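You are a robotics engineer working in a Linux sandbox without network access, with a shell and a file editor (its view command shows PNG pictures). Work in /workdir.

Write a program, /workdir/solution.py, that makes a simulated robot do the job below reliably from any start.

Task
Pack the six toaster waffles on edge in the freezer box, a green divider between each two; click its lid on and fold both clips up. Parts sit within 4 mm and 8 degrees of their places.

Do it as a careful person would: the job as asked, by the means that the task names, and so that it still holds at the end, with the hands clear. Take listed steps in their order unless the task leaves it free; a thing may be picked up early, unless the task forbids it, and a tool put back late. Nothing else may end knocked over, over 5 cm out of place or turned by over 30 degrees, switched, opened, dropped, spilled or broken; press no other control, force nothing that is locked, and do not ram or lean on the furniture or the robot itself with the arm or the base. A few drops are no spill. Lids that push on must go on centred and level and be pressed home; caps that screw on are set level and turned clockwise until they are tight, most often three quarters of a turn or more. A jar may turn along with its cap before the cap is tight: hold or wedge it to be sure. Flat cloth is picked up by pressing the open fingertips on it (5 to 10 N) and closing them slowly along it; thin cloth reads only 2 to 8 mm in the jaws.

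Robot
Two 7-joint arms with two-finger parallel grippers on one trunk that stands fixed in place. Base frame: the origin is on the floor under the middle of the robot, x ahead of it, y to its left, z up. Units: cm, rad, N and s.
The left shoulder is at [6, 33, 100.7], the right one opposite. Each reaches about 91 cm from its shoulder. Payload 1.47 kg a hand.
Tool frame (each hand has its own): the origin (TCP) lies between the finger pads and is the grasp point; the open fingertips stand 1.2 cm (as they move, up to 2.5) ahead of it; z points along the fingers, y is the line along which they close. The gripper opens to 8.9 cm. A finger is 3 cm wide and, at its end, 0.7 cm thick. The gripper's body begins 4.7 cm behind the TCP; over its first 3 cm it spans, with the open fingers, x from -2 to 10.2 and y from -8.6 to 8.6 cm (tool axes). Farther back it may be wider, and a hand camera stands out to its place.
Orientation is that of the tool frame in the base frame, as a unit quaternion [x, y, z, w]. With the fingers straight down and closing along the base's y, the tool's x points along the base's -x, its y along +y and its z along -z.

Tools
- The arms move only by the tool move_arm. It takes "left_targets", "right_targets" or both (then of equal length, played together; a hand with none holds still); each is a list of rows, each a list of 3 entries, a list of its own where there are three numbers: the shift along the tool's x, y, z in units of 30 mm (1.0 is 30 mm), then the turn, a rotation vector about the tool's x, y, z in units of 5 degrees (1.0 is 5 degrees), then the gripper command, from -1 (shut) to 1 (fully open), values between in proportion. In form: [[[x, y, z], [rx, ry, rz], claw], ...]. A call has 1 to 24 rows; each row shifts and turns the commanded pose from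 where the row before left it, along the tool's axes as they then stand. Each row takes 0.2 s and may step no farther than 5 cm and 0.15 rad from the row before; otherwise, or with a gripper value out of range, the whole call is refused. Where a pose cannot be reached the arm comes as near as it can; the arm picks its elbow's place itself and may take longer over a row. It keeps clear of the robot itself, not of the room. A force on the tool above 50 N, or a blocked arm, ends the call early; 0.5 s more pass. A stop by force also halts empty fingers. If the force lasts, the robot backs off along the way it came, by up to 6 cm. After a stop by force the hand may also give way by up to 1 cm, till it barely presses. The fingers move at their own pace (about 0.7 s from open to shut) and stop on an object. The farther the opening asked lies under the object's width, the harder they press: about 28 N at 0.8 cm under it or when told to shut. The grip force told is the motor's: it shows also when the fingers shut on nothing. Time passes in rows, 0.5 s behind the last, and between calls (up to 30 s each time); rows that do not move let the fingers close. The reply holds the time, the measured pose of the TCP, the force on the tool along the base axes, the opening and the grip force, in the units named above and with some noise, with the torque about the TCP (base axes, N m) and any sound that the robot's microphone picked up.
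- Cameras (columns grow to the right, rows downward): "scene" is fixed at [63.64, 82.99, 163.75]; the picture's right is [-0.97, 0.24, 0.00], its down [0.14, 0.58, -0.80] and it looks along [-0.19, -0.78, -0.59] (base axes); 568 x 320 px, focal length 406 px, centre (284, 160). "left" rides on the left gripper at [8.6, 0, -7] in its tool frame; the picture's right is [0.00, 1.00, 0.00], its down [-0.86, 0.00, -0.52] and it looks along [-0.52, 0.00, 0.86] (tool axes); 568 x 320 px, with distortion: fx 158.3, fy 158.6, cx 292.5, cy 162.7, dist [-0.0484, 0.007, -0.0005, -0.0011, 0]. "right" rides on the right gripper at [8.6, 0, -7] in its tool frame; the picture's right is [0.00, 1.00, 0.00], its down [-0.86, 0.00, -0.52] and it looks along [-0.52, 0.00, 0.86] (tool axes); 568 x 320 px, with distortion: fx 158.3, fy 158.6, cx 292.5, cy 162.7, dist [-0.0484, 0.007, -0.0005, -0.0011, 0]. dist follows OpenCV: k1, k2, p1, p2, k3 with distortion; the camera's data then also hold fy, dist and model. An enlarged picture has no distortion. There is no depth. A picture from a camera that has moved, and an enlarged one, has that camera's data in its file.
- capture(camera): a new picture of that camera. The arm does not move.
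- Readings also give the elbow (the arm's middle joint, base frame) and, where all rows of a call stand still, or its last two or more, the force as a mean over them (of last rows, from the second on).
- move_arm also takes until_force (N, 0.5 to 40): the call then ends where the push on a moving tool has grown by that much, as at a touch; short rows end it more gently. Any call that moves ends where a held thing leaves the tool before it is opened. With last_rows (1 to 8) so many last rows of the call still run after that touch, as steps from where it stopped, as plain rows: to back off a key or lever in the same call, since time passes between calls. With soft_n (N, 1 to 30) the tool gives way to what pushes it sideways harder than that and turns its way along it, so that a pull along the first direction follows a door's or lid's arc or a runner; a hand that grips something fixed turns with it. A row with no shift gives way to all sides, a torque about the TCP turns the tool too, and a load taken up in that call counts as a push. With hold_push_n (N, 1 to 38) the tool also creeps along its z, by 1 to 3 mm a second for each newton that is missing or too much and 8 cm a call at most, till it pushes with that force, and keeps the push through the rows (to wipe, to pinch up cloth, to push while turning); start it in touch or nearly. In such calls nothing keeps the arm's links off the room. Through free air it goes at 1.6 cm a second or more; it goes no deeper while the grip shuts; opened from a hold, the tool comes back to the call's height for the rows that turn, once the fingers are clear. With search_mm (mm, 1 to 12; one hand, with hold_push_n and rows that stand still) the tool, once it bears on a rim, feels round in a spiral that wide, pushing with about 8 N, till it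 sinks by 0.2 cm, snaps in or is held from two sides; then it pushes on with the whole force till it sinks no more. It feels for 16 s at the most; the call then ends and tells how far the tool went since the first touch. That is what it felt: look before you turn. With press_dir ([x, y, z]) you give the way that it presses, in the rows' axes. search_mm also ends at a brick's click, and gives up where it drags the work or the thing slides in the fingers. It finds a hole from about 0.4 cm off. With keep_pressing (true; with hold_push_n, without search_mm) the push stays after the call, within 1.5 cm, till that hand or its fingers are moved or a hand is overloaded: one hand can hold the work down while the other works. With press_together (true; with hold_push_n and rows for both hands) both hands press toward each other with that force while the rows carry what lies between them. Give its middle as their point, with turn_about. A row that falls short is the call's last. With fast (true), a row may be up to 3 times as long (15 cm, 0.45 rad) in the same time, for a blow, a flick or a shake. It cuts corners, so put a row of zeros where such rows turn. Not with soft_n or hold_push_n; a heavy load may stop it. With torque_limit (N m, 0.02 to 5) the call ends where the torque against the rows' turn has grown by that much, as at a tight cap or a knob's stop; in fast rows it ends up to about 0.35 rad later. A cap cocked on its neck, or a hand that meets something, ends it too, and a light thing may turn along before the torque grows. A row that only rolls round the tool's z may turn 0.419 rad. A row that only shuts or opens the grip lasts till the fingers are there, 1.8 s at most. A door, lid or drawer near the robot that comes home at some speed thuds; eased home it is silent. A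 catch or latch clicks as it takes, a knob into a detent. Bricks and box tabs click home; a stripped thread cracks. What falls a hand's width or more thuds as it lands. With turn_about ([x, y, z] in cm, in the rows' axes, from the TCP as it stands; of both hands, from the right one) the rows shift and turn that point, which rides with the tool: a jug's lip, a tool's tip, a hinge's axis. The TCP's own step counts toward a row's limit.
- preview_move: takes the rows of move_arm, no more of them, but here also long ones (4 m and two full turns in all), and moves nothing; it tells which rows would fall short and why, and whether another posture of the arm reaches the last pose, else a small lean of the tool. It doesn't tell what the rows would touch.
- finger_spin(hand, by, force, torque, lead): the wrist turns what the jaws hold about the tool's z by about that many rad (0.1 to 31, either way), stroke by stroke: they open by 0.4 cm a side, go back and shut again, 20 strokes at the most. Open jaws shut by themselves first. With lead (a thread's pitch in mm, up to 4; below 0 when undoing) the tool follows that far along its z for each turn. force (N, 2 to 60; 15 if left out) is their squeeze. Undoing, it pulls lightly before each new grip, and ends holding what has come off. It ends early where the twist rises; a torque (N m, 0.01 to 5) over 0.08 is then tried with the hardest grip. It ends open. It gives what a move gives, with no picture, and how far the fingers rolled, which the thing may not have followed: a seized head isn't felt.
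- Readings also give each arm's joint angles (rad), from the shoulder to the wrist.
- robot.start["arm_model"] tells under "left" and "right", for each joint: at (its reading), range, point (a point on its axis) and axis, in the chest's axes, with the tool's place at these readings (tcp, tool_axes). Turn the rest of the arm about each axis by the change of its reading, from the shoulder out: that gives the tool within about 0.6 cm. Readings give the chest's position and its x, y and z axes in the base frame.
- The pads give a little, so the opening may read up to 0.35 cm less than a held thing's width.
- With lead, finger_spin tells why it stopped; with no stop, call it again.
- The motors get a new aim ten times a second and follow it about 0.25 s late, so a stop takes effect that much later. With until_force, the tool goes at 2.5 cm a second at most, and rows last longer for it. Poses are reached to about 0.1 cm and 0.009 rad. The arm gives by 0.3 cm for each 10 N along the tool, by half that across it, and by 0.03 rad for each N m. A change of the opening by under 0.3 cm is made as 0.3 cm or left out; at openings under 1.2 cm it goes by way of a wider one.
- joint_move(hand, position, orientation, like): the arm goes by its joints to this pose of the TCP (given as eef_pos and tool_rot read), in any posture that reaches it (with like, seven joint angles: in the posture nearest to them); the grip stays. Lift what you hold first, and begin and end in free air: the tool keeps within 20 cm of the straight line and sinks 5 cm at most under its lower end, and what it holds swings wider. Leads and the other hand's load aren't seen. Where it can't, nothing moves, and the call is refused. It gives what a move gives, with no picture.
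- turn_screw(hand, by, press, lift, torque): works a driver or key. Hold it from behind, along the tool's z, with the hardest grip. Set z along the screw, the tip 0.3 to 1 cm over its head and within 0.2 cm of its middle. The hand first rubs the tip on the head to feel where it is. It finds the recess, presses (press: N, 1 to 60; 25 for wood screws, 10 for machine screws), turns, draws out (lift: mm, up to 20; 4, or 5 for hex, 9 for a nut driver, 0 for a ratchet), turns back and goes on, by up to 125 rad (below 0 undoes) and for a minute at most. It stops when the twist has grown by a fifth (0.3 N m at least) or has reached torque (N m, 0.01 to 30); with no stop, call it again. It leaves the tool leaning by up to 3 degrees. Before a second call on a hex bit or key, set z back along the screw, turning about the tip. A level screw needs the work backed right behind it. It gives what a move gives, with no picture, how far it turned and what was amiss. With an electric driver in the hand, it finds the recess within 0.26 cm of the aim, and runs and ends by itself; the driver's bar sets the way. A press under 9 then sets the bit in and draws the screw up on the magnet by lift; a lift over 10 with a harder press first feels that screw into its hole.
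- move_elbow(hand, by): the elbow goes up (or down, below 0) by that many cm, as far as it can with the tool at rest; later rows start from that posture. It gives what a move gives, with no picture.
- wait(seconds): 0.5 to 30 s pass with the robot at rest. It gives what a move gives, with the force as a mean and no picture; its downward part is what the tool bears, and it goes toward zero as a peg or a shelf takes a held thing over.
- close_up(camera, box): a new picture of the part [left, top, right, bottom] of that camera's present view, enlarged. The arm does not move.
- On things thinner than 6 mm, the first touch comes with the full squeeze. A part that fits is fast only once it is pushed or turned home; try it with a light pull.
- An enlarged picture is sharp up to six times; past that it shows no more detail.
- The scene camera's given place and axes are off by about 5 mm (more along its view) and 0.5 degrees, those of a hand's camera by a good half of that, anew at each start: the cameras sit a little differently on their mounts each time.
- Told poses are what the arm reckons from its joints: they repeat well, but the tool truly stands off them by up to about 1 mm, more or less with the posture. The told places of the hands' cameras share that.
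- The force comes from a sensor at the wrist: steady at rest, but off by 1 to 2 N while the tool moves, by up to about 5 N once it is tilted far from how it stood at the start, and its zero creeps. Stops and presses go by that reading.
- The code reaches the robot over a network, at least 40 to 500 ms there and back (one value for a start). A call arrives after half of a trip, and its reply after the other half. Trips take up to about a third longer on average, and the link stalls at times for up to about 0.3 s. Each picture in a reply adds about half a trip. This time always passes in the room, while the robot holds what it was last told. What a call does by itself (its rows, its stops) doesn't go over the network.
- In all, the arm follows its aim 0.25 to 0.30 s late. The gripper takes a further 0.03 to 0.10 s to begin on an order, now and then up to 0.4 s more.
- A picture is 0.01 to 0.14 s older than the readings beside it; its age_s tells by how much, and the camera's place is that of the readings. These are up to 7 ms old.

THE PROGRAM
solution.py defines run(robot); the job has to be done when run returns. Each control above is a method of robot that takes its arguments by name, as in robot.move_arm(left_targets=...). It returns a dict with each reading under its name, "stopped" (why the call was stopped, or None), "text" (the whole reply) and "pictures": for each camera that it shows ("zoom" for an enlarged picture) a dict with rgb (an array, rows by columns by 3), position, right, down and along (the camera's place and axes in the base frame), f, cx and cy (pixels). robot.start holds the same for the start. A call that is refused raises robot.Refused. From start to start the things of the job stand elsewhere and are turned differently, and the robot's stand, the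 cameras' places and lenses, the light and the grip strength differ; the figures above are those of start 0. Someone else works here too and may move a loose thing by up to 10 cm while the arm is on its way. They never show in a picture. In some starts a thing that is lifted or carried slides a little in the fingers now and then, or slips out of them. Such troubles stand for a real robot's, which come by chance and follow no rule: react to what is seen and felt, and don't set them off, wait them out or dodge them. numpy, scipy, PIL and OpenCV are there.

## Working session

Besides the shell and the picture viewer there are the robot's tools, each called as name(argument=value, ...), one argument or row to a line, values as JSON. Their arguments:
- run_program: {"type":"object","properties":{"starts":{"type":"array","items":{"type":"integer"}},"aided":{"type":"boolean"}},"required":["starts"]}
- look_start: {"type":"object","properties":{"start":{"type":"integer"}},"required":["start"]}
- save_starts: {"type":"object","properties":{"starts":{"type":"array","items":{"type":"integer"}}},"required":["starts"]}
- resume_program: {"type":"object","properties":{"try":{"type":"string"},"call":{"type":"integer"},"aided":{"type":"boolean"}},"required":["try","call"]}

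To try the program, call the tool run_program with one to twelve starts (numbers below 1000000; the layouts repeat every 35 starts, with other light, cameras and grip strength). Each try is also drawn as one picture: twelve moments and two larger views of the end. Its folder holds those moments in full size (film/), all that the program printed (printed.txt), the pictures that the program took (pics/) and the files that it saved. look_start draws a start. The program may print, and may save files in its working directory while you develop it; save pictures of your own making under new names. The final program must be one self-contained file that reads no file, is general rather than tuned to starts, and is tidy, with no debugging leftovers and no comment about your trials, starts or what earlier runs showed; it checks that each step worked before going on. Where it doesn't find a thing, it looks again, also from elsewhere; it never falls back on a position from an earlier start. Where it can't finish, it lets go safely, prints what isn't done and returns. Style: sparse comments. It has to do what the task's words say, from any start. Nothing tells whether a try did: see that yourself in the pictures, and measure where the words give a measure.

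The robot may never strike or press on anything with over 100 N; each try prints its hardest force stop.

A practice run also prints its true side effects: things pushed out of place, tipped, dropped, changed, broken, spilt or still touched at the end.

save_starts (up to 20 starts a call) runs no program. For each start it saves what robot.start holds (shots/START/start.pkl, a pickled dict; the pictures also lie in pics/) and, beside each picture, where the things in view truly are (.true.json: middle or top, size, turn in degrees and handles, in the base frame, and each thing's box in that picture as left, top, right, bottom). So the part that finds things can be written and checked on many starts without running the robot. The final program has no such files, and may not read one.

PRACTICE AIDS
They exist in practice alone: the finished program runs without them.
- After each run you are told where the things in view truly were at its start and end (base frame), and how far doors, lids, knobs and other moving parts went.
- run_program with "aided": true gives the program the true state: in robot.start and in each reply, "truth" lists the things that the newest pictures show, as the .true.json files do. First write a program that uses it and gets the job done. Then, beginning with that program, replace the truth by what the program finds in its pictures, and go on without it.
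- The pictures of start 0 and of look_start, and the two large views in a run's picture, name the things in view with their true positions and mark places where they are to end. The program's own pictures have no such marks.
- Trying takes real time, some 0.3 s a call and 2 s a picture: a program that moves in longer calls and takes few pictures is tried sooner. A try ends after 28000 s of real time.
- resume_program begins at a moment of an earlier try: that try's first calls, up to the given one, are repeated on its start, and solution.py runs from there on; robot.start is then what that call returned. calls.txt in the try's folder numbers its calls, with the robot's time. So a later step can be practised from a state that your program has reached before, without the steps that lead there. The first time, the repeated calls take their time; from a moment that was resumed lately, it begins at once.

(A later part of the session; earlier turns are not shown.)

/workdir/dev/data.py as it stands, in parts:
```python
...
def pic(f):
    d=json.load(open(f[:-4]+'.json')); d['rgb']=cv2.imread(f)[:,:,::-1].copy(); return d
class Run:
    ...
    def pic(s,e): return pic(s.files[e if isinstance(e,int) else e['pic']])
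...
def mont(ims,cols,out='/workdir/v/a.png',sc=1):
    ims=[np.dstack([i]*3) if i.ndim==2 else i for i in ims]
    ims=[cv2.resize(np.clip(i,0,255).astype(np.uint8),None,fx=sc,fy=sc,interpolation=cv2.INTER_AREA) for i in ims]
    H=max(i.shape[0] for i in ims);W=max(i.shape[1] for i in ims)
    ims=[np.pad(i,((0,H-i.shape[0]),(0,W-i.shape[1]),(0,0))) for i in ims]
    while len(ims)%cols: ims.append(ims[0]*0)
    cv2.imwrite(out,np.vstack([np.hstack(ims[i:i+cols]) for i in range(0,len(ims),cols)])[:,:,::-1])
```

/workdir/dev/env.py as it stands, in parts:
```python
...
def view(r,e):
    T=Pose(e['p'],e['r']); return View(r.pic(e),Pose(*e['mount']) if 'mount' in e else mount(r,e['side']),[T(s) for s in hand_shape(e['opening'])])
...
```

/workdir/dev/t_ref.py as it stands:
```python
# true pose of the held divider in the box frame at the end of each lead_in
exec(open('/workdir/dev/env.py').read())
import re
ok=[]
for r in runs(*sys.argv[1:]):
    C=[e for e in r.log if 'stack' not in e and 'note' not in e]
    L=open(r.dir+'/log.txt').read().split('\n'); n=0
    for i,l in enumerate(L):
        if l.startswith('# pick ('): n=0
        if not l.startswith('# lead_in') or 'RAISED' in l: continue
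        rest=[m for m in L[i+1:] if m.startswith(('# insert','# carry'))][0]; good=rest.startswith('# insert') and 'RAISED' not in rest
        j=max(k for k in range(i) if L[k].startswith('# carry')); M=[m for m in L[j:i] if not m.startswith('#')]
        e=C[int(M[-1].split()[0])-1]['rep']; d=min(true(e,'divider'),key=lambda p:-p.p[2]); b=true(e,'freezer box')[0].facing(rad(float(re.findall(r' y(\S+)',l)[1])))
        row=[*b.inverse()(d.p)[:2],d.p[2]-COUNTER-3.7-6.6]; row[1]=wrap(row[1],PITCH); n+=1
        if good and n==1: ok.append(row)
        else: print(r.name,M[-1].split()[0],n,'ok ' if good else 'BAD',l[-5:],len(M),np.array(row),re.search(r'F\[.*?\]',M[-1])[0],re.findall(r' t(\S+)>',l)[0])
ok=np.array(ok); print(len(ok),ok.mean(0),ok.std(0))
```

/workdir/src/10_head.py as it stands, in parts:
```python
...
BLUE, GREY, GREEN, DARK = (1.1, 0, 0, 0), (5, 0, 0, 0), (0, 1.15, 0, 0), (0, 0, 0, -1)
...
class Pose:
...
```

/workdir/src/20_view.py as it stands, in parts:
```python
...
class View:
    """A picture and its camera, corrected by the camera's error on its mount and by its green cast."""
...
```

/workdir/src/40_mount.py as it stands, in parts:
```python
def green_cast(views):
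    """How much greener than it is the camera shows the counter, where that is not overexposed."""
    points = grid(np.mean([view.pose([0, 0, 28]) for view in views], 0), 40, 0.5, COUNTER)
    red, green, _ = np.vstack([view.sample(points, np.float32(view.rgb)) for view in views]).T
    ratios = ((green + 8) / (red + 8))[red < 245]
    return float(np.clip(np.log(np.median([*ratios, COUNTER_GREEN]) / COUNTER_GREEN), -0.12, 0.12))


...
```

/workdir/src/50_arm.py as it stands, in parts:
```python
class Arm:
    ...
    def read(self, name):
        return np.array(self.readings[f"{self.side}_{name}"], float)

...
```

run_program(
  starts=[3068,15,5033,5074,20,5024,5100,5016,5095,5054,5039,3063],
  aided=true,
)

```text
start 3068: the program ran to its end; ended at 589 s after 319 calls; force stops 0; side effects: none; picture: runs/042_start3068/film.png
truly, at the start (base frame, cm): freezer box middle [57.8, -26.2, 94.3], turned -46.0 degrees; divider middle [43.5, -16.5, 95.3], turned -48.0 degrees; divider middle [46.1, -14.1, 95.3], turned -48.0 degrees; divider middle [48.8, -11.7, 95.3], turned -48.0 degrees; divider middle [51.5, -9.3, 95.3], turned -48.0 degrees; divider middle [54.2, -6.9, 95.3], turned -48.0 degrees; toaster waffle middle [29.9, -9.5, 96.7], turned -41.0 degrees; toaster waffle middle [32.3, -6.7, 96.7], turned -41.0 degrees; toaster waffle middle [34.7, -3.8, 96.7], turned -41.0 degrees; toaster waffle middle [37.1, -1.0, 96.7], turned -41.0 degrees; toaster waffle middle [39.6, 1.8, 96.7], turned -41.0 degrees; toaster waffle middle [42.0, 4.6, 96.7], turned -41.0 degrees; freezer box lid middle [78.7, -47.4, 94.5], turned 74.0 degrees; toast rack middle [35.9, -2.4, 93.2], turned -41.0 degrees; divider holder middle [48.8,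 -11.7, 92.4], turned -48.0 degrees; left box clip middle [52.4, -20.6, 95.9], turned to 90.0 degrees (shut 0.0, open 90.0)
truly, at the end (base frame, cm): freezer box middle [57.6, -25.9, 94.3], turned -45.0 degrees; divider middle [62.0, -21.6, 95.1], turned -45.0 degrees; divider middle [59.8, -23.8, 95.1], turned -45.0 degrees; divider middle [57.6, -26.0, 95.1], turned -45.0 degrees; divider middle [50.5, -8.6, 94.7], turned -47.0 degrees; divider middle [54.2, -6.8, 95.3], turned -47.0 degrees; toaster waffle middle [29.9, -9.5, 96.7], turned -41.0 degrees; toaster waffle middle [32.3, -6.7, 96.7], turned -41.0 degrees; toaster waffle middle [34.7, -3.8, 96.7], turned -41.0 degrees; toaster waffle middle [37.1, -1.0, 96.7], turned -41.0 degrees; toaster waffle middle [39.6, 1.8, 96.7], turned -41.0 degrees; toaster waffle middle [42.0, 4.6, 96.7], turned -41.0 degrees; freezer box lid middle [78.7, -47.4, 94.5], turned 74.0 degrees; left box clip middle [52.0, -20.4, 95.9], turned to 90.0 degrees (shut 0.0, open 90.0); right box clip middle [63.1, -31.5, 95.9], turned to 90.0 degrees (shut 0.0, open 90.0)
truly, parts that move: left box clip turns from 0 (shut) to 90 (open) degrees: 90 at the start, 90 to 90 on the way, 90 at the end; right box clip turns from 0 (shut) to 90 (open) degrees: 90 at the start, 90 to 90 on the way, 90 at the end
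Trying again: a divider would not go in
Trying again: a divider would not go in
Trying again: a divider would not go in
Stopped: only 1 of the 2 dividers still to be packed stand ready. Not done: packing the dividers, packing the waffles, clicking the lid on, folding the clips up.

start 15: the program ran to its end; ended at 371 s after 248 calls; force stops 0; side effects: none; picture: runs/042_start15/film.png
truly, at the start (base frame, cm): freezer box middle [63.7, -24.8, 94.3], turned -40.0 degrees; divider middle [40.9, -16.8, 95.3], turned -41.0 degrees; divider middle [43.2, -14.0, 95.3], turned -41.0 degrees; divider middle [45.6, -11.3, 95.3], turned -41.0 degrees; divider middle [47.9, -8.6, 95.3], turned -41.0 degrees; divider middle [50.3, -5.9, 95.3], turned -41.0 degrees; toaster waffle middle [33.4, -7.1, 96.7], turned -34.0 degrees; toaster waffle middle [35.5, -4.1, 96.7], turned -34.0 degrees; toaster waffle middle [37.6, -1.0, 96.7], turned -34.0 degrees; toaster waffle middle [39.6, 2.1, 96.7], turned -34.0 degrees; toaster waffle middle [41.7, 5.1, 96.7], turned -34.0 degrees; toaster waffle middle [43.8, 8.2, 96.7], turned -34.0 degrees; freezer box lid middle [76.9, -37.7, 94.5], turned 154.0 degrees; toast rack middle [38.6, 0.5, 93.2], turned -34.0 degrees; divider holder middle [45.6, -11.3, 92.4], turned -41.0 degrees; batter bowl middle [56.4, 16.5, 95.5], turned -135.0 degrees
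truly, at the end (base frame, cm): freezer box middle [63.7, -24.9, 94.3], turned -41.0 degrees; divider middle [67.8, -20.3, 95.1], turned -42.0 degrees; divider middle [65.8, -22.6, 95.1], turned -41.0 degrees; divider middle [63.8, -24.9, 95.1], turned -41.0 degrees; divider middle [61.7, -27.2, 95.1], turned -41.0 degrees; divider middle [59.7, -29.6, 95.1], turned -41.0 degrees; toaster waffle middle [68.7, -19.1, 96.4], turned -41.0 degrees; toaster waffle middle [66.9, -21.3, 96.3], turned -41.0 degrees; toaster waffle middle [64.8, -23.8, 96.4], turned -41.0 degrees; toaster waffle middle [62.7, -26.2, 96.4], turned -41.0 degrees; toaster waffle middle [60.6, -28.5, 96.4], turned -41.0 degrees; toaster waffle middle [58.6, -30.8, 96.4], turned -41.0 degrees; freezer box lid middle [63.7, -24.9, 100.7], turned 138.0 degrees; left box clip middle [59.1, -20.8, 97.4], turned to -0.0 degrees (shut 0.0, open 90.0); batter bowl middle [56.4, 16.5, 95.5], turned -135.0 degrees
truly, parts that move: left box clip turns from 0 (shut) to 90 (open) degrees: 90 at the start, -0 to 90 on the way, -0 at the end; right box clip turns from 0 (shut) to 90 (open) degrees: 90 at the start, -0 to 90 on the way, -0 at the end
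Done: the box is packed, its lid is on and both clips are up.

start 5033: the program ran to its end; ended at 386 s after 244 calls; force stops 0; side effects: none; picture: runs/042_start5033/film.png
truly, at the start (base frame, cm): freezer box middle [55.3, -25.5, 94.3], turned -43.0 degrees; divider middle [38.0, -21.3, 95.3], turned -44.0 degrees; divider middle [40.5, -18.7, 95.3], turned -44.0 degrees; divider middle [43.0, -16.1, 95.3], turned -44.0 degrees; divider middle [45.5, -13.5, 95.3], turned -44.0 degrees; divider middle [48.0, -10.9, 95.3], turned -44.0 degrees; toaster waffle middle [30.7, -8.6, 96.7], turned -39.0 degrees; toaster waffle middle [33.1, -5.8, 96.7], turned -39.0 degrees; toaster waffle middle [35.4, -2.9, 96.7], turned -39.0 degrees; toaster waffle middle [37.8, -0.1, 96.7], turned -39.0 degrees; toaster waffle middle [40.1, 2.8, 96.7], turned -39.0 degrees; toaster waffle middle [42.5, 5.7, 96.7], turned -39.0 degrees; freezer box lid middle [72.6, -40.3, 94.5], turned 163.0 degrees; toast rack middle [36.6, -1.5, 93.2], turned -39.0 degrees; left box clip middle [49.6, -20.1, 95.9], turned to 90.0 degrees (shut 0.0, open 90.0); divider holder middle [43.0, -16.1, 92.4], turned -44.0 degrees
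truly, at the end (base frame, cm): freezer box middle [55.5, -25.6, 94.3], turned -45.0 degrees; divider middle [60.0, -21.2, 95.1], turned -45.0 degrees; divider middle [57.7, -23.4, 95.1], turned -45.0 degrees; divider middle [55.6, -25.6, 95.1], turned -45.0 degrees; divider middle [53.4, -27.8, 95.1], turned -45.0 degrees; divider middle [51.2, -30.0, 95.1], turned -45.0 degrees; toaster waffle middle [61.0, -20.1, 96.4], turned -45.0 degrees; toaster waffle middle [58.6, -22.1, 96.4], turned -45.0 degrees; toaster waffle middle [56.7, -24.5, 96.4], turned -45.0 degrees; toaster waffle middle [54.4, -26.6, 96.4], turned -45.0 degrees; toaster waffle middle [52.4, -29.1, 96.3], turned -45.0 degrees; toaster waffle middle [50.0, -31.1, 96.4], turned -45.0 degrees; freezer box lid middle [55.5, -25.6, 100.7], turned 135.0 degrees; left box clip middle [51.1, -21.2, 97.4], turned to 0.0 degrees (shut 0.0, open 90.0); right box clip middle [59.9, -29.9, 97.4], turned to -0.0 degrees (shut 0.0, open 90.0); divider holder middle [42.7, -16.4, 92.4], turned -45.0 degrees
truly, parts that move: left box clip turns from 0 (shut) to 90 (open) degrees: 90 at the start, 0 to 90 on the way, 0 at the end; right box clip turns from 0 (shut) to 90 (open) degrees: 90 at the start, -0 to 90 on the way, -0 at the end
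Done: the box is packed, its lid is on and both clips are up.

start 5074: the program ran to its end; ended at 478 s after 239 calls; force stops 0; side effects: none; picture: runs/042_start5074/film.png
truly, at the start (base frame, cm): freezer box middle [62.2, -34.4, 94.3], turned -27.0 degrees; divider middle [43.3, -31.9, 95.3], turned -36.0 degrees; divider middle [45.4, -29.0, 95.3], turned -36.0 degrees; divider middle [47.5, -26.0, 95.3], turned -36.0 degrees; divider middle [49.6, -23.1, 95.3], turned -36.0 degrees; divider middle [51.7, -20.2, 95.3], turned -36.0 degrees; toaster waffle middle [30.4, -19.7, 96.7], turned -46.0 degrees; toaster waffle middle [33.0, -17.1, 96.7], turned -46.0 degrees; toaster waffle middle [35.7, -14.5, 96.7], turned -46.0 degrees; toaster waffle middle [38.3, -12.0, 96.7], turned -46.0 degrees; toaster waffle middle [41.0, -9.4, 96.7], turned -46.0 degrees; toaster waffle middle [43.6, -6.8, 96.7], turned -46.0 degrees; freezer box lid middle [76.7, -53.2, 94.5], turned 22.0 degrees; toast rack middle [37.0, -13.3, 93.2], turned -46.0 degrees; batter bowl middle [56.4, 2.3, 95.5], turned -135.0 degrees; divider holder middle [47.5, -26.0, 92.4], turned -36.0 degrees
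truly, at the end (base frame, cm): freezer box middle [61.9, -35.1, 94.3], turned -25.0 degrees; divider middle [64.5, -29.4, 95.1], turned -25.0 degrees; divider middle [63.2, -32.2, 95.1], turned -25.0 degrees; divider middle [61.9, -35.1, 95.1], turned -25.0 degrees; divider middle [60.6, -37.9, 95.1], turned -25.0 degrees; divider middle [59.3, -40.7, 95.1], turned -25.0 degrees; toaster waffle middle [65.2, -28.1, 96.4], turned -25.0 degrees; toaster waffle middle [64.0, -31.0, 96.4], turned -25.0 degrees; toaster waffle middle [62.6, -33.6, 96.4], turned -25.0 degrees; toaster waffle middle [61.2, -36.4, 96.4], turned -25.0 degrees; toaster waffle middle [60.0, -39.3, 96.4], turned -25.0 degrees; toaster waffle middle [58.5, -42.0, 96.4], turned -25.0 degrees; freezer box lid middle [61.9, -35.1, 100.7], turned 155.0 degrees; left box clip middle [56.3, -32.4, 97.4], turned to -0.0 degrees (shut 0.0, open 90.0); divider holder middle [47.5, -26.1, 92.4], turned -36.0 degrees; right box clip middle [67.5, -37.7, 97.4], turned to -0.0 degrees (shut 0.0, open 90.0)
truly, parts that move: left box clip turns from 0 (shut) to 90 (open) degrees: 90 at the start, -0 to 90 on the way, -0 at the end; right box clip turns from 0 (shut) to 90 (open) degrees: 90 at the start, -0 to 90 on the way, -0 at the end
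Done: the box is packed, its lid is on and both clips are up.

start 20: the program ran to its end; ended at 411 s after 235 calls; force stops 0; side effects: none; picture: runs/042_start20/film.png
truly, at the start (base frame, cm): freezer box middle [65.4, -31.2, 94.3], turned -50.0 degrees; divider middle [47.3, -26.8, 95.3], turned -54.0 degrees; divider middle [50.2, -24.7, 95.3], turned -54.0 degrees; divider middle [53.1, -22.6, 95.3], turned -54.0 degrees; divider middle [56.0, -20.5, 95.3], turned -54.0 degrees; divider middle [58.9, -18.3, 95.3], turned -54.0 degrees; toaster waffle middle [36.3, -18.2, 96.7], turned -46.0 degrees; toaster waffle middle [39.0, -15.6, 96.7], turned -46.0 degrees; toaster waffle middle [41.7, -13.0, 96.7], turned -46.0 degrees; toaster waffle middle [44.3, -10.5, 96.7], turned -46.0 degrees; toaster waffle middle [47.0, -7.9, 96.7], turned -46.0 degrees; toaster waffle middle [49.7, -5.4, 96.7], turned -46.0 degrees; freezer box lid middle [78.0, -45.2, 94.5], turned 149.0 degrees; toast rack middle [43.0, -11.8, 93.2], turned -46.0 degrees; batter bowl middle [59.9, 5.9, 95.5], turned -135.0 degrees; divider holder middle [53.1, -22.6, 92.4], turned -54.0 degrees
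truly, at the end (base frame, cm): freezer box middle [65.3, -31.3, 94.3], turned -52.0 degrees; divider middle [70.1, -27.5, 95.1], turned -52.0 degrees; divider middle [67.7, -29.4, 95.1], turned -52.0 degrees; divider middle [65.3, -31.3, 95.1], turned -52.0 degrees; divider middle [62.8, -33.2, 95.1], turned -52.0 degrees; divider middle [60.4, -35.1, 95.1], turned -52.0 degrees; toaster waffle middle [71.4, -26.6, 96.4], turned -52.0 degrees; toaster waffle middle [69.0, -28.5, 96.4], turned -52.0 degrees; toaster waffle middle [66.6, -30.3, 96.4], turned -52.0 degrees; toaster waffle middle [64.1, -32.4, 96.4], turned -52.0 degrees; toaster waffle middle [61.6, -34.1, 96.4], turned -52.0 degrees; toaster waffle middle [59.1, -36.1, 96.4], turned -52.0 degrees; freezer box lid middle [65.3, -31.3, 100.7], turned 128.0 degrees; left box clip middle [61.5, -26.4, 97.4], turned to -0.0 degrees (shut 0.0, open 90.0); divider holder middle [53.3, -22.6, 92.4], turned -54.0 degrees; right box clip middle [69.1, -36.2, 97.4], turned to -0.0 degrees (shut 0.0, open 90.0)
truly, parts that move: left box clip turns from 0 (shut) to 90 (open) degrees: 90 at the start, -0 to 90 on the way, -0 at the end; right box clip turns from 0 (shut) to 90 (open) degrees: 90 at the start, 0 to 90 on the way, -0 at the end
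Done: the box is packed, its lid is on and both clips are up.

start 5024: the program ran to its end; ended at 422 s after 243 calls; force stops 0; side effects: none; picture: runs/042_start5024/film.png
truly, at the start (base frame, cm): freezer box middle [58.3, -27.1, 94.3], turned -82.0 degrees; divider middle [38.4, -15.5, 95.3], turned -51.0 degrees; divider middle [41.2, -13.2, 95.3], turned -51.0 degrees; divider middle [44.0, -10.9, 95.3], turned -51.0 degrees; divider middle [46.8, -8.7, 95.3], turned -51.0 degrees; divider middle [49.6, -6.4, 95.3], turned -51.0 degrees; toaster waffle middle [27.3, -9.0, 96.7], turned -48.0 degrees; toaster waffle middle [30.1, -6.5, 96.7], turned -48.0 degrees; toaster waffle middle [32.8, -4.0, 96.7], turned -48.0 degrees; toaster waffle middle [35.6, -1.6, 96.7], turned -48.0 degrees; toaster waffle middle [38.3, 0.9, 96.7], turned -48.0 degrees; toaster waffle middle [41.1, 3.4, 96.7], turned -48.0 degrees; freezer box lid middle [74.6, -42.7, 94.5], turned 110.0 degrees; toast rack middle [34.2, -2.8, 93.2], turned -48.0 degrees; divider holder middle [44.0, -10.9, 92.4], turned -51.0 degrees; batter bowl middle [52.8, 13.0, 95.5], turned -135.0 degrees
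truly, at the end (base frame, cm): freezer box middle [58.6, -27.1, 94.3], turned -83.0 degrees; divider middle [64.7, -26.4, 95.1], turned -82.0 degrees; divider middle [61.7, -26.8, 95.1], turned -83.0 degrees; divider middle [58.6, -27.2, 95.1], turned -83.0 degrees; divider middle [55.5, -27.6, 95.1], turned -82.0 degrees; divider middle [52.4, -28.0, 95.1], turned -82.0 degrees; toaster waffle middle [66.3, -26.1, 96.3], turned -83.0 degrees; toaster waffle middle [63.2, -26.7, 96.3], turned -83.0 degrees; toaster waffle middle [60.0, -27.1, 96.3], turned -83.0 degrees; toaster waffle middle [57.0, -27.4, 96.4], turned -83.0 degrees; toaster waffle middle [54.0, -27.7, 96.4], turned -82.0 degrees; toaster waffle middle [50.8, -28.3, 96.3], turned -82.0 degrees; freezer box lid middle [58.6, -27.1, 100.7], turned 97.0 degrees; right box clip middle [59.4, -33.2, 97.4], turned to -0.0 degrees (shut 0.0, open 90.0); left box clip middle [57.8, -21.0, 97.4], turned to -0.0 degrees (shut 0.0, open 90.0)
truly, parts that move: right box clip turns from 0 (shut) to 90 (open) degrees: 90 at the start, -0 to 90 on the way, -0 at the end; left box clip turns from 0 (shut) to 90 (open) degrees: 90 at the start, -0 to 90 on the way, -0 at the end
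Done: the box is packed, its lid is on and both clips are up.

start 5100: the program ran to its end; ended at 426 s after 239 calls; force stops 0; side effects: none; picture: runs/042_start5100/film.png
truly, at the start (base frame, cm): freezer box middle [59.3, -23.0, 94.3], turned -42.0 degrees; divider middle [43.9, -20.4, 95.3], turned -33.0 degrees; divider middle [45.8, -17.4, 95.3], turned -33.0 degrees; divider middle [47.7, -14.3, 95.3], turned -33.0 degrees; divider middle [49.7, -11.3, 95.3], turned -33.0 degrees; divider middle [51.6, -8.3, 95.3], turned -33.0 degrees; toaster waffle middle [27.6, -6.8, 96.7], turned -60.0 degrees; toaster waffle middle [30.9, -4.9, 96.7], turned -60.0 degrees; toaster waffle middle [34.1, -3.1, 96.7], turned -60.0 degrees; toaster waffle middle [37.3, -1.3, 96.7], turned -60.0 degrees; toaster waffle middle [40.5, 0.5, 96.7], turned -60.0 degrees; toaster waffle middle [43.7, 2.4, 96.7], turned -60.0 degrees; freezer box lid middle [74.3, -40.0, 94.5], turned 141.0 degrees; toast rack middle [35.7, -2.2, 93.2], turned -60.0 degrees; batter bowl middle [52.8, 13.0, 95.5], turned -135.0 degrees; divider holder middle [47.7, -14.3, 92.4], turned -33.0 degrees
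truly, at the end (base frame, cm): freezer box middle [59.2, -23.0, 94.3], turned -42.0 degrees; divider middle [63.4, -18.4, 95.1], turned -42.0 degrees; divider middle [61.3, -20.7, 95.1], turned -42.0 degrees; divider middle [59.2, -23.0, 95.1], turned -42.0 degrees; divider middle [57.2, -25.3, 95.1], turned -41.0 degrees; divider middle [55.1, -27.7, 95.1], turned -41.0 degrees; toaster waffle middle [64.2, -17.2, 96.4], turned 138.0 degrees; toaster waffle middle [62.4, -19.5, 96.4], turned 138.0 degrees; toaster waffle middle [60.2, -22.0, 96.4], turned 138.0 degrees; toaster waffle middle [58.2, -24.2, 96.4], turned -42.0 degrees; toaster waffle middle [56.1, -26.5, 96.4], turned -42.0 degrees; toaster waffle middle [54.0, -28.7, 96.4], turned -42.0 degrees; freezer box lid middle [59.2, -23.0, 100.7], turned 138.0 degrees; left box clip middle [54.6, -18.9, 97.4], turned to -0.0 degrees (shut 0.0, open 90.0); right box clip middle [63.8, -27.1, 97.4], turned to -0.0 degrees (shut 0.0, open 90.0); divider holder middle [47.9, -14.7, 92.4], turned -34.0 degrees
truly, parts that move: left box clip turns from 0 (shut) to 90 (open) degrees: 90 at the start, -0 to 90 on the way, -0 at the end; right box clip turns from 0 (shut) to 90 (open) degrees: 90 at the start, -0 to 90 on the way, -0 at the end
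Done: the box is packed, its lid is on and both clips are up.

start 5016: the program ran to its end; ended at 367 s after 243 calls; force stops 0; side effects: none; picture: runs/042_start5016/film.png
truly, at the start (base frame, cm): freezer box middle [61.2, -29.4, 94.3], turned -44.0 degrees; divider middle [44.0, -25.0, 95.3], turned -46.0 degrees; divider middle [46.6, -22.5, 95.3], turned -46.0 degrees; divider middle [49.2, -20.0, 95.3], turned -46.0 degrees; divider middle [51.8, -17.5, 95.3], turned -46.0 degrees; divider middle [54.4, -15.0, 95.3], turned -46.0 degrees; toaster waffle middle [35.2, -13.3, 96.7], turned -42.0 degrees; toaster waffle middle [37.6, -10.5, 96.7], turned -42.0 degrees; toaster waffle middle [40.1, -7.8, 96.7], turned -42.0 degrees; toaster waffle middle [42.6, -5.1, 96.7], turned -42.0 degrees; toaster waffle middle [45.1, -2.3, 96.7], turned -42.0 degrees; toaster waffle middle [47.6, 0.4, 96.7], turned -42.0 degrees; freezer box lid middle [76.6, -44.7, 94.5], turned -142.0 degrees; toast rack middle [41.4, -6.4, 93.2], turned -42.0 degrees; batter bowl middle [56.4, 9.4, 95.5], turned -135.0 degrees; divider holder middle [49.2, -20.0, 92.4], turned -46.0 degrees
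truly, at the end (base frame, cm): freezer box middle [61.1, -29.3, 94.3], turned -44.0 degrees; divider middle [65.5, -24.9, 95.1], turned -44.0 degrees; divider middle [63.3, -27.1, 95.1], turned -44.0 degrees; divider middle [61.1, -29.4, 95.1], turned -44.0 degrees; divider middle [59.0, -31.6, 95.1], turned -44.0 degrees; divider middle [56.9, -33.8, 95.1], turned -44.0 degrees; toaster waffle middle [66.4, -23.8, 96.4], turned -44.0 degrees; toaster waffle middle [64.3, -26.1, 96.4], turned -44.0 degrees; toaster waffle middle [62.0, -28.2, 96.4], turned -44.0 degrees; toaster waffle middle [60.0, -30.5, 96.4], turned -44.0 degrees; toaster waffle middle [57.8, -32.6, 96.4], turned -44.0 degrees; toaster waffle middle [55.6, -34.9, 96.4], turned -44.0 degrees; freezer box lid middle [61.1, -29.3, 100.7], turned -44.0 degrees; left box clip middle [56.7, -25.0, 97.4], turned to -0.0 degrees (shut 0.0, open 90.0); right box clip middle [65.6, -33.6, 97.4], turned to -0.0 degrees (shut 0.0, open 90.0); divider holder middle [49.7, -19.4, 92.4], turned -47.0 degrees
truly, parts that move: left box clip turns from 0 (shut) to 90 (open) degrees: 90 at the start, -0 to 90 on the way, -0 at the end; right box clip turns from 0 (shut) to 90 (open) degrees: 90 at the start, -0 to 90 on the way, -0 at the end
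Done: the box is packed, its lid is on and both clips are up.

start 5095: the program ran to its end; ended at 374 s after 240 calls; force stops 0; side effects: none; picture: runs/042_start5095/film.png
truly, at the start (base frame, cm): freezer box middle [65.4, -31.2, 94.3], turned -50.0 degrees; divider middle [47.3, -26.8, 95.3], turned -54.0 degrees; divider middle [50.2, -24.7, 95.3], turned -54.0 degrees; divider middle [53.1, -22.6, 95.3], turned -54.0 degrees; divider middle [56.0, -20.4, 95.3], turned -54.0 degrees; divider middle [58.9, -18.3, 95.3], turned -54.0 degrees; toaster waffle middle [36.3, -18.1, 96.7], turned -46.0 degrees; toaster waffle middle [39.0, -15.6, 96.7], turned -46.0 degrees; toaster waffle middle [41.7, -13.0, 96.7], turned -46.0 degrees; toaster waffle middle [44.3, -10.5, 96.7], turned -46.0 degrees; toaster waffle middle [47.0, -7.9, 96.7], turned -46.0 degrees; toaster waffle middle [49.7, -5.3, 96.7], turned -46.0 degrees; freezer box lid middle [78.0, -45.1, 94.5], turned 149.0 degrees; toast rack middle [43.0, -11.7, 93.2], turned -46.0 degrees; batter bowl middle [59.9, 5.9, 95.5], turned -135.0 degrees; divider holder middle [53.1, -22.6, 92.4], turned -54.0 degrees
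truly, at the end (base frame, cm): freezer box middle [65.4, -31.4, 94.3], turned -52.0 degrees; divider middle [70.4, -27.7, 95.1], turned -52.0 degrees; divider middle [67.9, -29.5, 95.1], turned -53.0 degrees; divider middle [63.0, -33.3, 95.1], turned -53.0 degrees; divider middle [60.5, -35.2, 95.1], turned -53.0 degrees; toaster waffle middle [71.6, -26.7, 96.3], turned -52.0 degrees; toaster waffle middle [69.1, -28.6, 96.4], turned -52.0 degrees; toaster waffle middle [66.7, -30.5, 96.3], turned -53.0 degrees; toaster waffle middle [64.2, -32.5, 96.3], turned -52.0 degrees; toaster waffle middle [61.7, -34.3, 96.4], turned -52.0 degrees; toaster waffle middle [59.4, -36.3, 96.3], turned -52.0 degrees; freezer box lid middle [65.4, -31.4, 100.7], turned 127.0 degrees; left box clip middle [61.7, -26.5, 97.4], turned to -0.0 degrees (shut 0.0, open 90.0); divider holder middle [53.2, -22.7, 92.4], turned -55.0 degrees; toast rack middle [43.0, -11.8, 93.2], turned -46.0 degrees
truly, parts that move: left box clip turns from 0 (shut) to 90 (open) degrees: 90 at the start, -0 to 90 on the way, -0 at the end; right box clip turns from 0 (shut) to 90 (open) degrees: 90 at the start, 0 to 90 on the way, 0 at the end
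Done: the box is packed, its lid is on and both clips are up.

start 5054: the program ran to its end; ended at 408 s after 250 calls; force stops 0; side effects: none; picture: runs/042_start5054/film.png
truly, at the start (base frame, cm): freezer box middle [60.4, -35.7, 94.3], turned -44.0 degrees; divider middle [41.5, -31.2, 95.3], turned -51.0 degrees; divider middle [44.3, -28.9, 95.3], turned -51.0 degrees; divider middle [47.1, -26.7, 95.3], turned -51.0 degrees; divider middle [49.9, -24.5, 95.3], turned -51.0 degrees; divider middle [52.7, -22.2, 95.3], turned -51.0 degrees; toaster waffle middle [33.3, -18.3, 96.7], turned -52.0 degrees; toaster waffle middle [36.3, -16.1, 96.7], turned -52.0 degrees; toaster waffle middle [39.2, -13.8, 96.7], turned -52.0 degrees; toaster waffle middle [42.1, -11.5, 96.7], turned -52.0 degrees; toaster waffle middle [45.0, -9.3, 96.7], turned -52.0 degrees; toaster waffle middle [47.9, -7.0, 96.7], turned -52.0 degrees; freezer box lid middle [76.4, -51.3, 94.5], turned -77.0 degrees; toast rack middle [40.6, -12.7, 93.2], turned -52.0 degrees; batter bowl middle [56.4, 2.3, 95.5], turned -135.0 degrees; left box clip middle [54.7, -30.3, 95.9], turned to 90.0 degrees (shut 0.0, open 90.0)
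truly, at the end (base frame, cm): freezer box middle [60.2, -35.7, 94.3], turned -45.0 degrees; divider middle [64.6, -31.3, 95.1], turned -45.0 degrees; divider middle [62.4, -33.5, 95.1], turned -45.0 degrees; divider middle [60.3, -35.7, 95.1], turned -45.0 degrees; divider middle [58.1, -37.9, 95.1], turned -44.0 degrees; divider middle [55.9, -40.1, 95.1], turned -44.0 degrees; toaster waffle middle [65.8, -30.3, 96.3], turned -45.0 degrees; toaster waffle middle [63.5, -32.4, 96.4], turned -45.0 degrees; toaster waffle middle [61.4, -34.6, 96.4], turned -45.0 degrees; toaster waffle middle [59.1, -36.8, 96.4], turned -45.0 degrees; toaster waffle middle [57.0, -39.0, 96.4], turned -45.0 degrees; toaster waffle middle [54.7, -41.2, 96.4], turned -45.0 degrees; freezer box lid middle [60.2, -35.7, 100.7], turned -44.0 degrees; left box clip middle [55.8, -31.3, 97.4], turned to -0.0 degrees (shut 0.0, open 90.0); divider holder middle [46.9, -27.0, 92.4], turned -52.0 degrees; right box clip middle [64.6, -40.0, 97.4], turned to -0.0 degrees (shut 0.0, open 90.0)
truly, parts that move: left box clip turns from 0 (shut) to 90 (open) degrees: 90 at the start, -0 to 90 on the way, -0 at the end; right box clip turns from 0 (shut) to 90 (open) degrees: 90 at the start, -0 to 90 on the way, -0 at the end
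Done: the box is packed, its lid is on and both clips are up.

start 5039: the program ran to its end; ended at 458 s after 293 calls; force stops 0; side effects: freeze lid on the floor; picture: runs/042_start5039/film.png
truly, at the start (base frame, cm): freezer box middle [62.2, -34.4, 94.3], turned -27.0 degrees; divider middle [43.3, -31.9, 95.3], turned -36.0 degrees; divider middle [45.4, -29.0, 95.3], turned -36.0 degrees; divider middle [47.5, -26.0, 95.3], turned -36.0 degrees; divider middle [49.6, -23.1, 95.3], turned -36.0 degrees; divider middle [51.7, -20.2, 95.3], turned -36.0 degrees; toaster waffle middle [30.4, -19.7, 96.7], turned -46.0 degrees; toaster waffle middle [33.0, -17.1, 96.7], turned -46.0 degrees; toaster waffle middle [35.7, -14.5, 96.7], turned -46.0 degrees; toaster waffle middle [38.3, -12.0, 96.7], turned -46.0 degrees; toaster waffle middle [41.0, -9.4, 96.7], turned -46.0 degrees; toaster waffle middle [43.6, -6.8, 96.7], turned -46.0 degrees; freezer box lid middle [76.7, -53.2, 94.5], turned 22.0 degrees; toast rack middle [37.0, -13.3, 93.2], turned -46.0 degrees; batter bowl middle [56.4, 2.3, 95.5], turned -135.0 degrees; divider holder middle [47.5, -26.0, 92.4], turned -36.0 degrees
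truly, at the end (base frame, cm): freezer box middle [61.4, -34.3, 94.3], turned -27.0 degrees; divider middle [64.3, -28.8, 95.1], turned -27.0 degrees; divider middle [62.8, -31.6, 95.1], turned -27.0 degrees; divider middle [61.4, -34.4, 95.1], turned -27.0 degrees; divider middle [60.1, -37.1, 95.1], turned -27.0 degrees; divider middle [58.7, -39.9, 95.1], turned -27.0 degrees; toaster waffle middle [64.8, -27.4, 96.3], turned -26.0 degrees; toaster waffle middle [63.4, -30.1, 96.3], turned -26.0 degrees; toaster waffle middle [62.1, -33.0, 96.4], turned -27.0 degrees; toaster waffle middle [60.7, -35.7, 96.4], turned -27.0 degrees; toaster waffle middle [59.3, -38.4, 96.3], turned -27.0 degrees; toaster waffle middle [57.9, -41.3, 96.4], turned -27.0 degrees; freezer box lid middle [-31.4, -34.5, 3.5], turned -104.0 degrees; left box clip middle [54.4, -30.8, 95.9], turned to 90.0 degrees (shut 0.0, open 90.0); divider holder middle [47.4, -26.1, 92.4], turned -35.0 degrees; toast rack middle [37.0, -13.3, 93.2], turned -46.0 degrees
truly, parts that move: left box clip turns from 0 (shut) to 90 (open) degrees: 90 at the start, 90 to 90 on the way, 90 at the end; right box clip turns from 0 (shut) to 90 (open) degrees: 90 at the start, 90 to 90 on the way, 90 at the end
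Trying again: stopped in row 18 (right hand): the held thing left the tool; the commanded pose is now the measured one
Stopped: the lid cannot be found. Not done: clicking the lid on, folding the clips up.

start 3063: the program ran to its end; ended at 387 s after 248 calls; force stops 0; side effects: none; picture: runs/042_start3063/film.png
truly, at the start (base frame, cm): freezer box middle [64.5, -22.8, 94.3], turned -45.0 degrees; divider middle [46.1, -12.7, 95.3], turned -61.0 degrees; divider middle [49.2, -10.9, 95.3], turned -61.0 degrees; divider middle [52.3, -9.2, 95.3], turned -61.0 degrees; divider middle [55.5, -7.4, 95.3], turned -61.0 degrees; divider middle [58.6, -5.6, 95.3], turned -61.0 degrees; toaster waffle middle [34.2, -6.9, 96.7], turned -45.0 degrees; toaster waffle middle [36.8, -4.4, 96.7], turned -45.0 degrees; toaster waffle middle [39.5, -1.8, 96.7], turned -45.0 degrees; toaster waffle middle [42.1, 0.8, 96.7], turned -45.0 degrees; toaster waffle middle [44.7, 3.4, 96.7], turned -45.0 degrees; toaster waffle middle [47.4, 6.0, 96.7], turned -45.0 degrees; freezer box lid middle [75.8, -36.2, 94.5], turned -37.0 degrees; toast rack middle [40.8, -0.5, 93.2], turned -45.0 degrees; batter bowl middle [56.4, 16.5, 95.5], turned -135.0 degrees; left box clip middle [58.9, -17.3, 95.9], turned to 90.0 degrees (shut 0.0, open 90.0)
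truly, at the end (base frame, cm): freezer box middle [64.4, -22.8, 94.3], turned -45.0 degrees; divider middle [68.9, -18.4, 95.1], turned -45.0 degrees; divider middle [66.6, -20.7, 95.1], turned -45.0 degrees; divider middle [64.5, -22.9, 95.1], turned -45.0 degrees; divider middle [62.3, -25.1, 95.1], turned -44.0 degrees; divider middle [60.1, -27.3, 95.1], turned -44.0 degrees; toaster waffle middle [70.0, -17.3, 96.3], turned -45.0 degrees; toaster waffle middle [67.6, -19.6, 96.3], turned -45.0 degrees; toaster waffle middle [65.6, -21.8, 96.4], turned -45.0 degrees; toaster waffle middle [63.3, -23.9, 96.4], turned -45.0 degrees; toaster waffle middle [61.2, -26.2, 96.4], turned -45.0 degrees; toaster waffle middle [59.1, -28.4, 96.4], turned -44.0 degrees; freezer box lid middle [64.4, -22.8, 100.7], turned -45.0 degrees; left box clip middle [60.0, -18.5, 97.4], turned to -0.0 degrees (shut 0.0, open 90.0); batter bowl middle [56.4, 16.5, 95.5], turned -135.0 degrees
truly, parts that move: left box clip turns from 0 (shut) to 90 (open) degrees: 90 at the start, -0 to 90 on the way, -0 at the end; right box clip turns from 0 (shut) to 90 (open) degrees: 90 at the start, 0 to 90 on the way, 0 at the end
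Done: the box is packed, its lid is on and both clips are up.
```

```bash
cd /workdir; grep -n -B14 -A3 'STOP.*left the tool' runs/042_start5039/log.txt | cut -c1-150; python dev/t_ref.py 042 | cut -c5-80; python dev/t_wb.py 042_start3068 | cut -c1-230
```

```text
427-# approach_box ( <0.00 0.00 19.00 y-90.0 t25.0>) -> V
428-193 t340.5 move_ r n19 p[76.38, -52.93, 102.2] F[-0.5, -0.1, -0.1] o3.95/0.1 q[0.2, 0.8, -0.7, 0.9, 0.1, 1.2, 0.9]  
429-194 close_up {'camera': 'right', 'box': [223, 84, 360, 293]} pic 51
430-# search ((V) lid_edges <76.60 -53.25 91.10 y22.5 t0.0> 1.60 0.14 0.15) -> (<76.90 -53.40 91.10 y22.5 t0.0> 0.97)
431-# fit (V lid_edges <76.90 -53.40 91.10 y22.5 t0.0>  (0.45 0.22)) -> (<76.79 -53.37 91.10 y22.5 t0.0> 0.70)
432-# sight_lid ( <76.60 -53.25 91.10 y22.5 t0.0>) -> <76.79 -53.37 91.10 y22.5 t0.0>
433-195 t342.9 move_ r n2 p[76.59, -53.01, 99.18] F[-0.4, -0.1, 0.7] o3.95/0.0 q[0.2, 0.8, -0.7, 1.0, 0.1, 1.1, 1.0]  
434-196 t344.3 move_ r n1 p[76.58, -53.02, 99.21] F[-0.3, -0.2, 0.4] o1.6/27.9 q[0.2, 0.8, -0.7, 1.0, 0.1, 1.1, 1.0]  
435-197 close_up {'camera': 'right', 'box': [208, 68, 374, 320]} pic 52
436-# search ((V) lid_edges <76.79 -53.37 91.10 y22.5 t0.0> 1.60 0.14 0.15) -> (<76.79 -53.37 91.10 y22.5 t0.0> 0.97)
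437-# fit (V lid_edges <76.79 -53.37 91.10 y22.5 t0.0>  (0.45 0.22)) -> (<76.83 -53.35 91.10 y22.3 t0.0> 0.57)
438-# sight_lid ( <76.79 -53.37 91.10 y22.5 t0.0>) -> <76.83 -53.35 91.10 y22.3 t0.0>
439-# take_up ( <76.83 -53.35 91.10 y22.3 t0.0> ) -> <-0.11 0.40 8.11 y-90.1 t30.0>
440-# pick_lid ( <0.00 0.42 8.10 y-90.0 t30.0> 1.60) -> <-0.11 0.40 8.11 y-90.1 t30.0>
441:198 t348.8 move_ r n20 p[52.79, -32.21, 111.17] F[-1.0, -0.2, 0.1] o0.33/0.1 q[0.6, -0.4, -0.6, 2.1, 0.1, 1.0, -0.8]  STOP in row 18 (right hand):
442-# set_lid_on ( <-0.11 0.40 8.11 y-90.1 t30.0>) RAISED Slip('stopped in row 18 (right hand): the held thing left the tool; the commanded pose is no
443-199 t350.2 move_ r n1 p[52.77, -32.17, 111.21] F[-0.4, -0.1, 0.4] o4.05/0.0 q[0.6, -0.4, -0.6, 2.1, 0.1, 1.0, -0.8] thud, thud 
444-200 t351.6 move_ r n3 p[52.76, -32.18, 115.64] F[-0.7, 0.0, 0.1] o4.05/0.0 q[0.6, -0.4, -0.6, 2.0, 0.1, 1.1, -0.8]  
start3068 46 1 BAD  True 4 [-2.02  0.06 -0.  ] F[0.7, -0.5, 0.4] 15.0
start3068 53 2 BAD  True 4 [-1.95  0.27 -0.  ] F[0.8, -0.4, 0.5] 15.0
start3068 60 3 BAD  True 4 [-2.02 -0.08  0.1 ] F[0.7, -0.6, 0.7] 15.0
start3068 67 4 BAD  True 4 [-2.3   0.05 -0.  ] F[0.7, -0.5, 0.5] 15.0
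start3068 74 5 BAD  True 4 [-1.74  0.06  0.1 ] F[0.8, -0.4, 0.7] 15.0
start3068 81 6 BAD  True 4 [-2.03  0.48 -0.1 ] F[0.7, -0.5, 0.4] 15.0
start3068 88 7 BAD  True 4 [-1.94 -0.29 -0.  ] F[0.8, -0.3, 0.5] 15.0
start3068 167 1 BAD  True 4 [-1.98  0.13  0.1 ] F[0.9, -0.4, 0.7] 15.0
start3068 174 2 BAD  True 4 [-2.05  0.34 -0.  ] F[0.6, -0.3, 0.7] 15.0
start3068 181 3 BAD  True 4 [-1.98 -0.15  0.1 ] F[0.7, -0.3, 0.7] 15.0
start3068 188 4 BAD  True 4 [-2.26 -0.01  0.1 ] F[0.8, -0.3, 0.8] 15.0
start3068 195 5 BAD  True 4 [-1.7  -0.01 -0.  ] F[0.4, -0.2, 0.7] 15.0
start3068 202 6 BAD  True 4 [-1.98  0.41 -0.  ] F[0.5, 0.0, 0.8] 15.0
start3068 209 7 BAD  True 4 [-1.98 -0.29 -0.1 ] F[0.6, -0.2, 1.4] 15.0
start3068 235 1 BAD  True 4 [-1.91  0.06  0.1 ] F[0.5, 0.0, 0.9] 15.0
start3068 242 2 BAD  True 4 [-1.98  0.27 -0.  ] F[0.5, -0.2, 0.7] 15.0
start3068 249 3 BAD  True 4 [-1.98 -0.15  0.1 ] F[0.4, -0.2, 1.0] 15.0
start3068 256 4 BAD  True 4 [-2.26  0.13 -0.  ] F[0.5, 0.0, 1.1] 15.0
start3068 263 5 BAD  True 4 [-1.77  0.06 -0.1 ] F[0.4, 0.2, 0.9] 15.0
start3068 270 6 BAD  True 4 [-2.05  0.34 -0.1 ] F[-0.1, -0.2, 1.5] 15.0
start3068 277 7 BAD False 4 [-0.99 -0.44 -1.3 ] F[1.4, -0.6, 1.8] 15.0
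 0.07  0.   -1.27] [0.05 0.05 0.16]
hand divider raw 6 mean [1.05 0.06] sd [0.957, 0.033] max [2.05 0.11] score [0.33 0.44 0.44] 0.61 [0.78 0.89 0.89] ['3068:17 2.01', '3068:43 2.05', '3068:56 1.94']
hand divider wb0.0 6 mean [1.02 0.07] sd [0.987, 0.032] max [2.05 0.11] score [0.28 0.39 0.39] 0.58 [0.78 0.78 0.89] ['3068:17 2.01', '3068:43 2.05', '3068:56 1.94']
seat1 divider raw 3 score [1.09 1.11 1.11] 1.11 [1.09 1.11 1.11] []
seat1 divider wb0.0 3 score [1.07 1.09 1.1 ] 1.09 [1.07 1.09 1.1 ] []
seatN divider raw 3 score [0.02 0.02 0.03] 0.02 [0.02 0.02 0.03] []
seatN divider wb0.0 3 score [0.02 0.02 0.03] 0.02 [0.02 0.02 0.03] []
sight divider raw 4 mean [ 0.14 -0.03] sd [0.023, 0.114] max [0.16 0.22] score [0.83 0.84 0.86] 0.85 [0.84 0.86 0.86] []
sight divider wb0.0 4 mean [ 0.14 -0.02] sd [0.025, 0.11] max [0.17 0.21] score [0.79 0.82 0.84] 0.83 [0.82 0.84 0.86] []
```

```bash
cd /workdir && rm -f v/a.png; python - <<'E'
exec(open('/workdir/dev/env.py').read())
r=Run('042_start3068'); E={e['pic']:e for e in r.log if 'stack' in e}
cast=green_cast([view(r,e) for e in E.values() if 'calibrate' in e['stack']]); print(cast)
ims=[]
for k in (14,17,43):
    e=E[k]; w=View(r.pic(e),Pose(*e['mount']),(),cast)
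    ims+=[w.rgb,np.clip(np.nan_to_num(w.tones@np.array(GREEN))*170+50,0,255).astype(np.uint8)]
mont(ims[::2]+ims[1::2],3,sc=.85)
E
ls runs/042_start5039/film | tr '\n' ' '
```

```text
0.029905817005942074
00_0s.png 01_23s.png 02_47s.png 03_76s.png 04_103s.png 05_132s.png 06_159s.png 07_198s.png 08_251s.png 09_312s.png 10_388s.png 11_458s.png 
```

View /workdir/v/a.png

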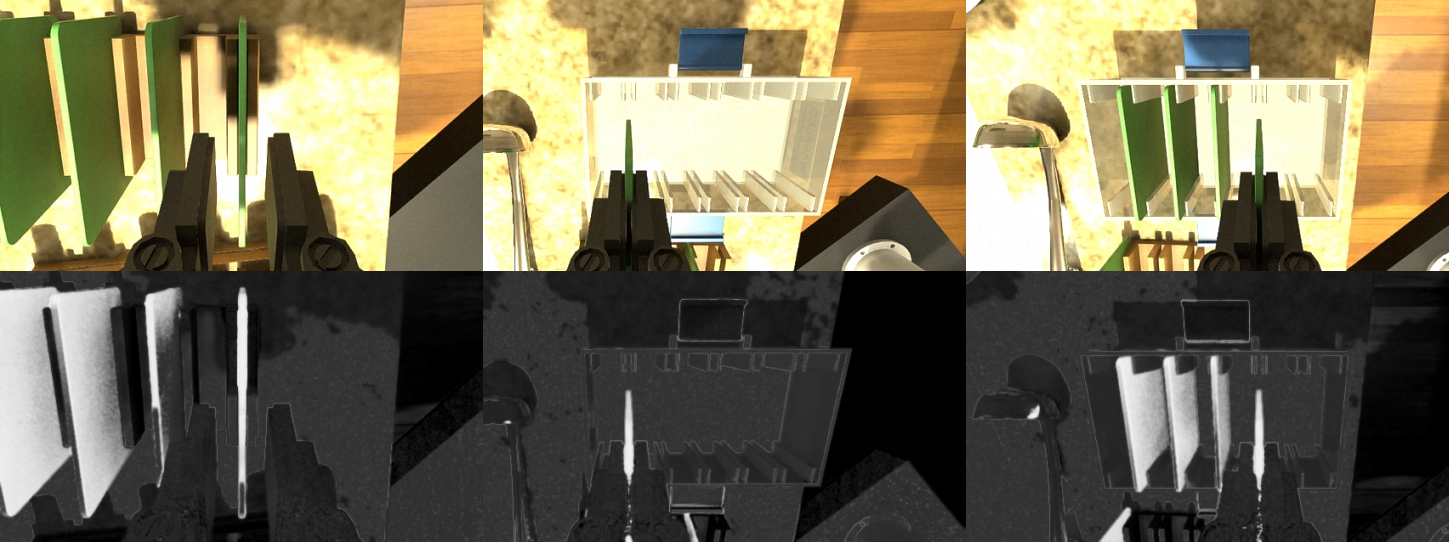

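View /workdir/runs/042_start5039/pics/000_scene.png

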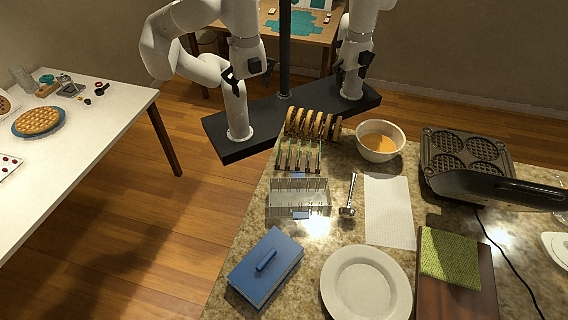

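```bash
cd /workdir; grep -E '^# (search|fit) .*part_edges|^# sight_part|close_up' runs/042_start3068/log.txt | head -22 | cut -c1-150; grep -E '^# (find_stand|locate)' runs/042_start3068/log.txt | cut -c1-200
```

```text
33 close_up {'camera': 'right', 'box': [232, 117, 353, 237]} pic 14
# search ((V) part_edges <43.49 -16.61 95.40 y-48.1 t0.0> 1.60 0.14 0.15) -> (<44.99 -18.11 95.40 y-48.1 t0.0> 0.82)
# search ((V) part_edges <44.99 -18.11 95.40 y-48.1 t0.0> 1.60 0.14 0.15) -> (<44.84 -17.96 95.40 y-48.1 t0.0> 0.85)
# fit (V part_edges <44.84 -17.96 95.40 y-48.1 t0.0>  (0.30 0.90 0.45 0.22)) -> (<44.87 -18.01 95.40 y-47.9 t0.0> 0.94)
# sight_part ( divider <43.49 -16.61 95.40 y-48.1 t0.0>) -> <44.87 -18.01 95.40 y-47.9 t0.0>
35 close_up {'camera': 'right', 'box': [231, 116, 353, 237]} pic 15
# search ((V) part_edges <44.87 -18.01 95.40 y-47.9 t0.0> 1.60 0.14 0.15) -> (<43.52 -16.66 95.40 y-47.9 t0.0> 0.72)
# search ((V) part_edges <43.52 -16.66 95.40 y-47.9 t0.0> 1.60 0.14 0.15) -> (<43.52 -16.66 95.40 y-47.9 t0.0> 0.72)
# fit (V part_edges <43.52 -16.66 95.40 y-47.9 t0.0>  (0.30 0.90 0.45 0.22)) -> (<43.58 -16.57 95.40 y-47.9 t0.0> 0.95)
# sight_part ( divider <44.87 -18.01 95.40 y-47.9 t0.0>) -> <43.58 -16.57 95.40 y-47.9 t0.0>
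37 close_up {'camera': 'right', 'box': [232, 116, 354, 237]} pic 16
# search ((V) part_edges <43.58 -16.57 95.40 y-47.9 t0.0> 1.60 0.14 0.15) -> (<44.93 -18.07 95.40 y-47.9 t0.0> 0.86)
# search ((V) part_edges <44.93 -18.07 95.40 y-47.9 t0.0> 1.60 0.14 0.15) -> (<44.93 -18.07 95.40 y-47.9 t0.0> 0.83)
# fit (V part_edges <44.93 -18.07 95.40 y-47.9 t0.0>  (0.30 0.90 0.45 0.22)) -> (<44.91 -18.04 95.40 y-47.9 t0.0> 0.92)
# sight_part ( divider <43.58 -16.57 95.40 y-47.9 t0.0>) -> <44.91 -18.04 95.40 y-47.9 t0.0>
42 close_up {'camera': 'right', 'box': [252, 78, 441, 234]} pic 17
# fit (V part_edges <62.34 -21.95 104.08 y-46.5 t0.1>  (0.30 0.90 0.45 0.22)) -> (<62.41 -21.88 104.08 y-46.5 t0.1> 0.17)
49 close_up {'camera': 'right', 'box': [251, 78, 441, 233]} pic 18
# fit (V part_edges <62.35 -21.90 104.11 y-46.5 t0.1>  (0.30 0.90 0.45 0.22)) -> (<62.44 -21.82 104.11 y-46.5 t0.1> 0.28)
56 close_up {'camera': 'right', 'box': [252, 78, 441, 234]} pic 19
# fit (V part_edges <62.29 -21.93 104.06 y-46.2 t0.1>  (0.30 0.90 0.45 0.22)) -> (<62.40 -21.83 104.06 y-46.2 t0.1> 0.28)
63 close_up {'camera': 'right', 'box': [252, 77, 443, 233]} pic 20
# locate ( box box_edges <58.20 -26.05 91.10 y-45.0 t0.0> 0.40 ()) -> <57.80 -26.25 91.10 y-46.4 t0.0>
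# locate_box () -> <57.80 -26.25 91.10 y-46.4 t0.0>
# locate ( dividers row_edges <47.24 -15.60 95.40 y-46.4 t0.0> 0.28 ()) -> <48.84 -11.80 95.40 y-48.1 t0.0>
# find_stand ( divider) -> (<43.49 -16.61 95.40 y-48.1 t0.0> <46.16 -14.20 95.40 y-48.1 t0.0> <48.84 -11.80 95.40 y-48.1 t0.0> <51.52 -9.39 95.40 y-48.1 t0.0> <54.20 -6.99 95.40 y-48.1 t0.0>)
```

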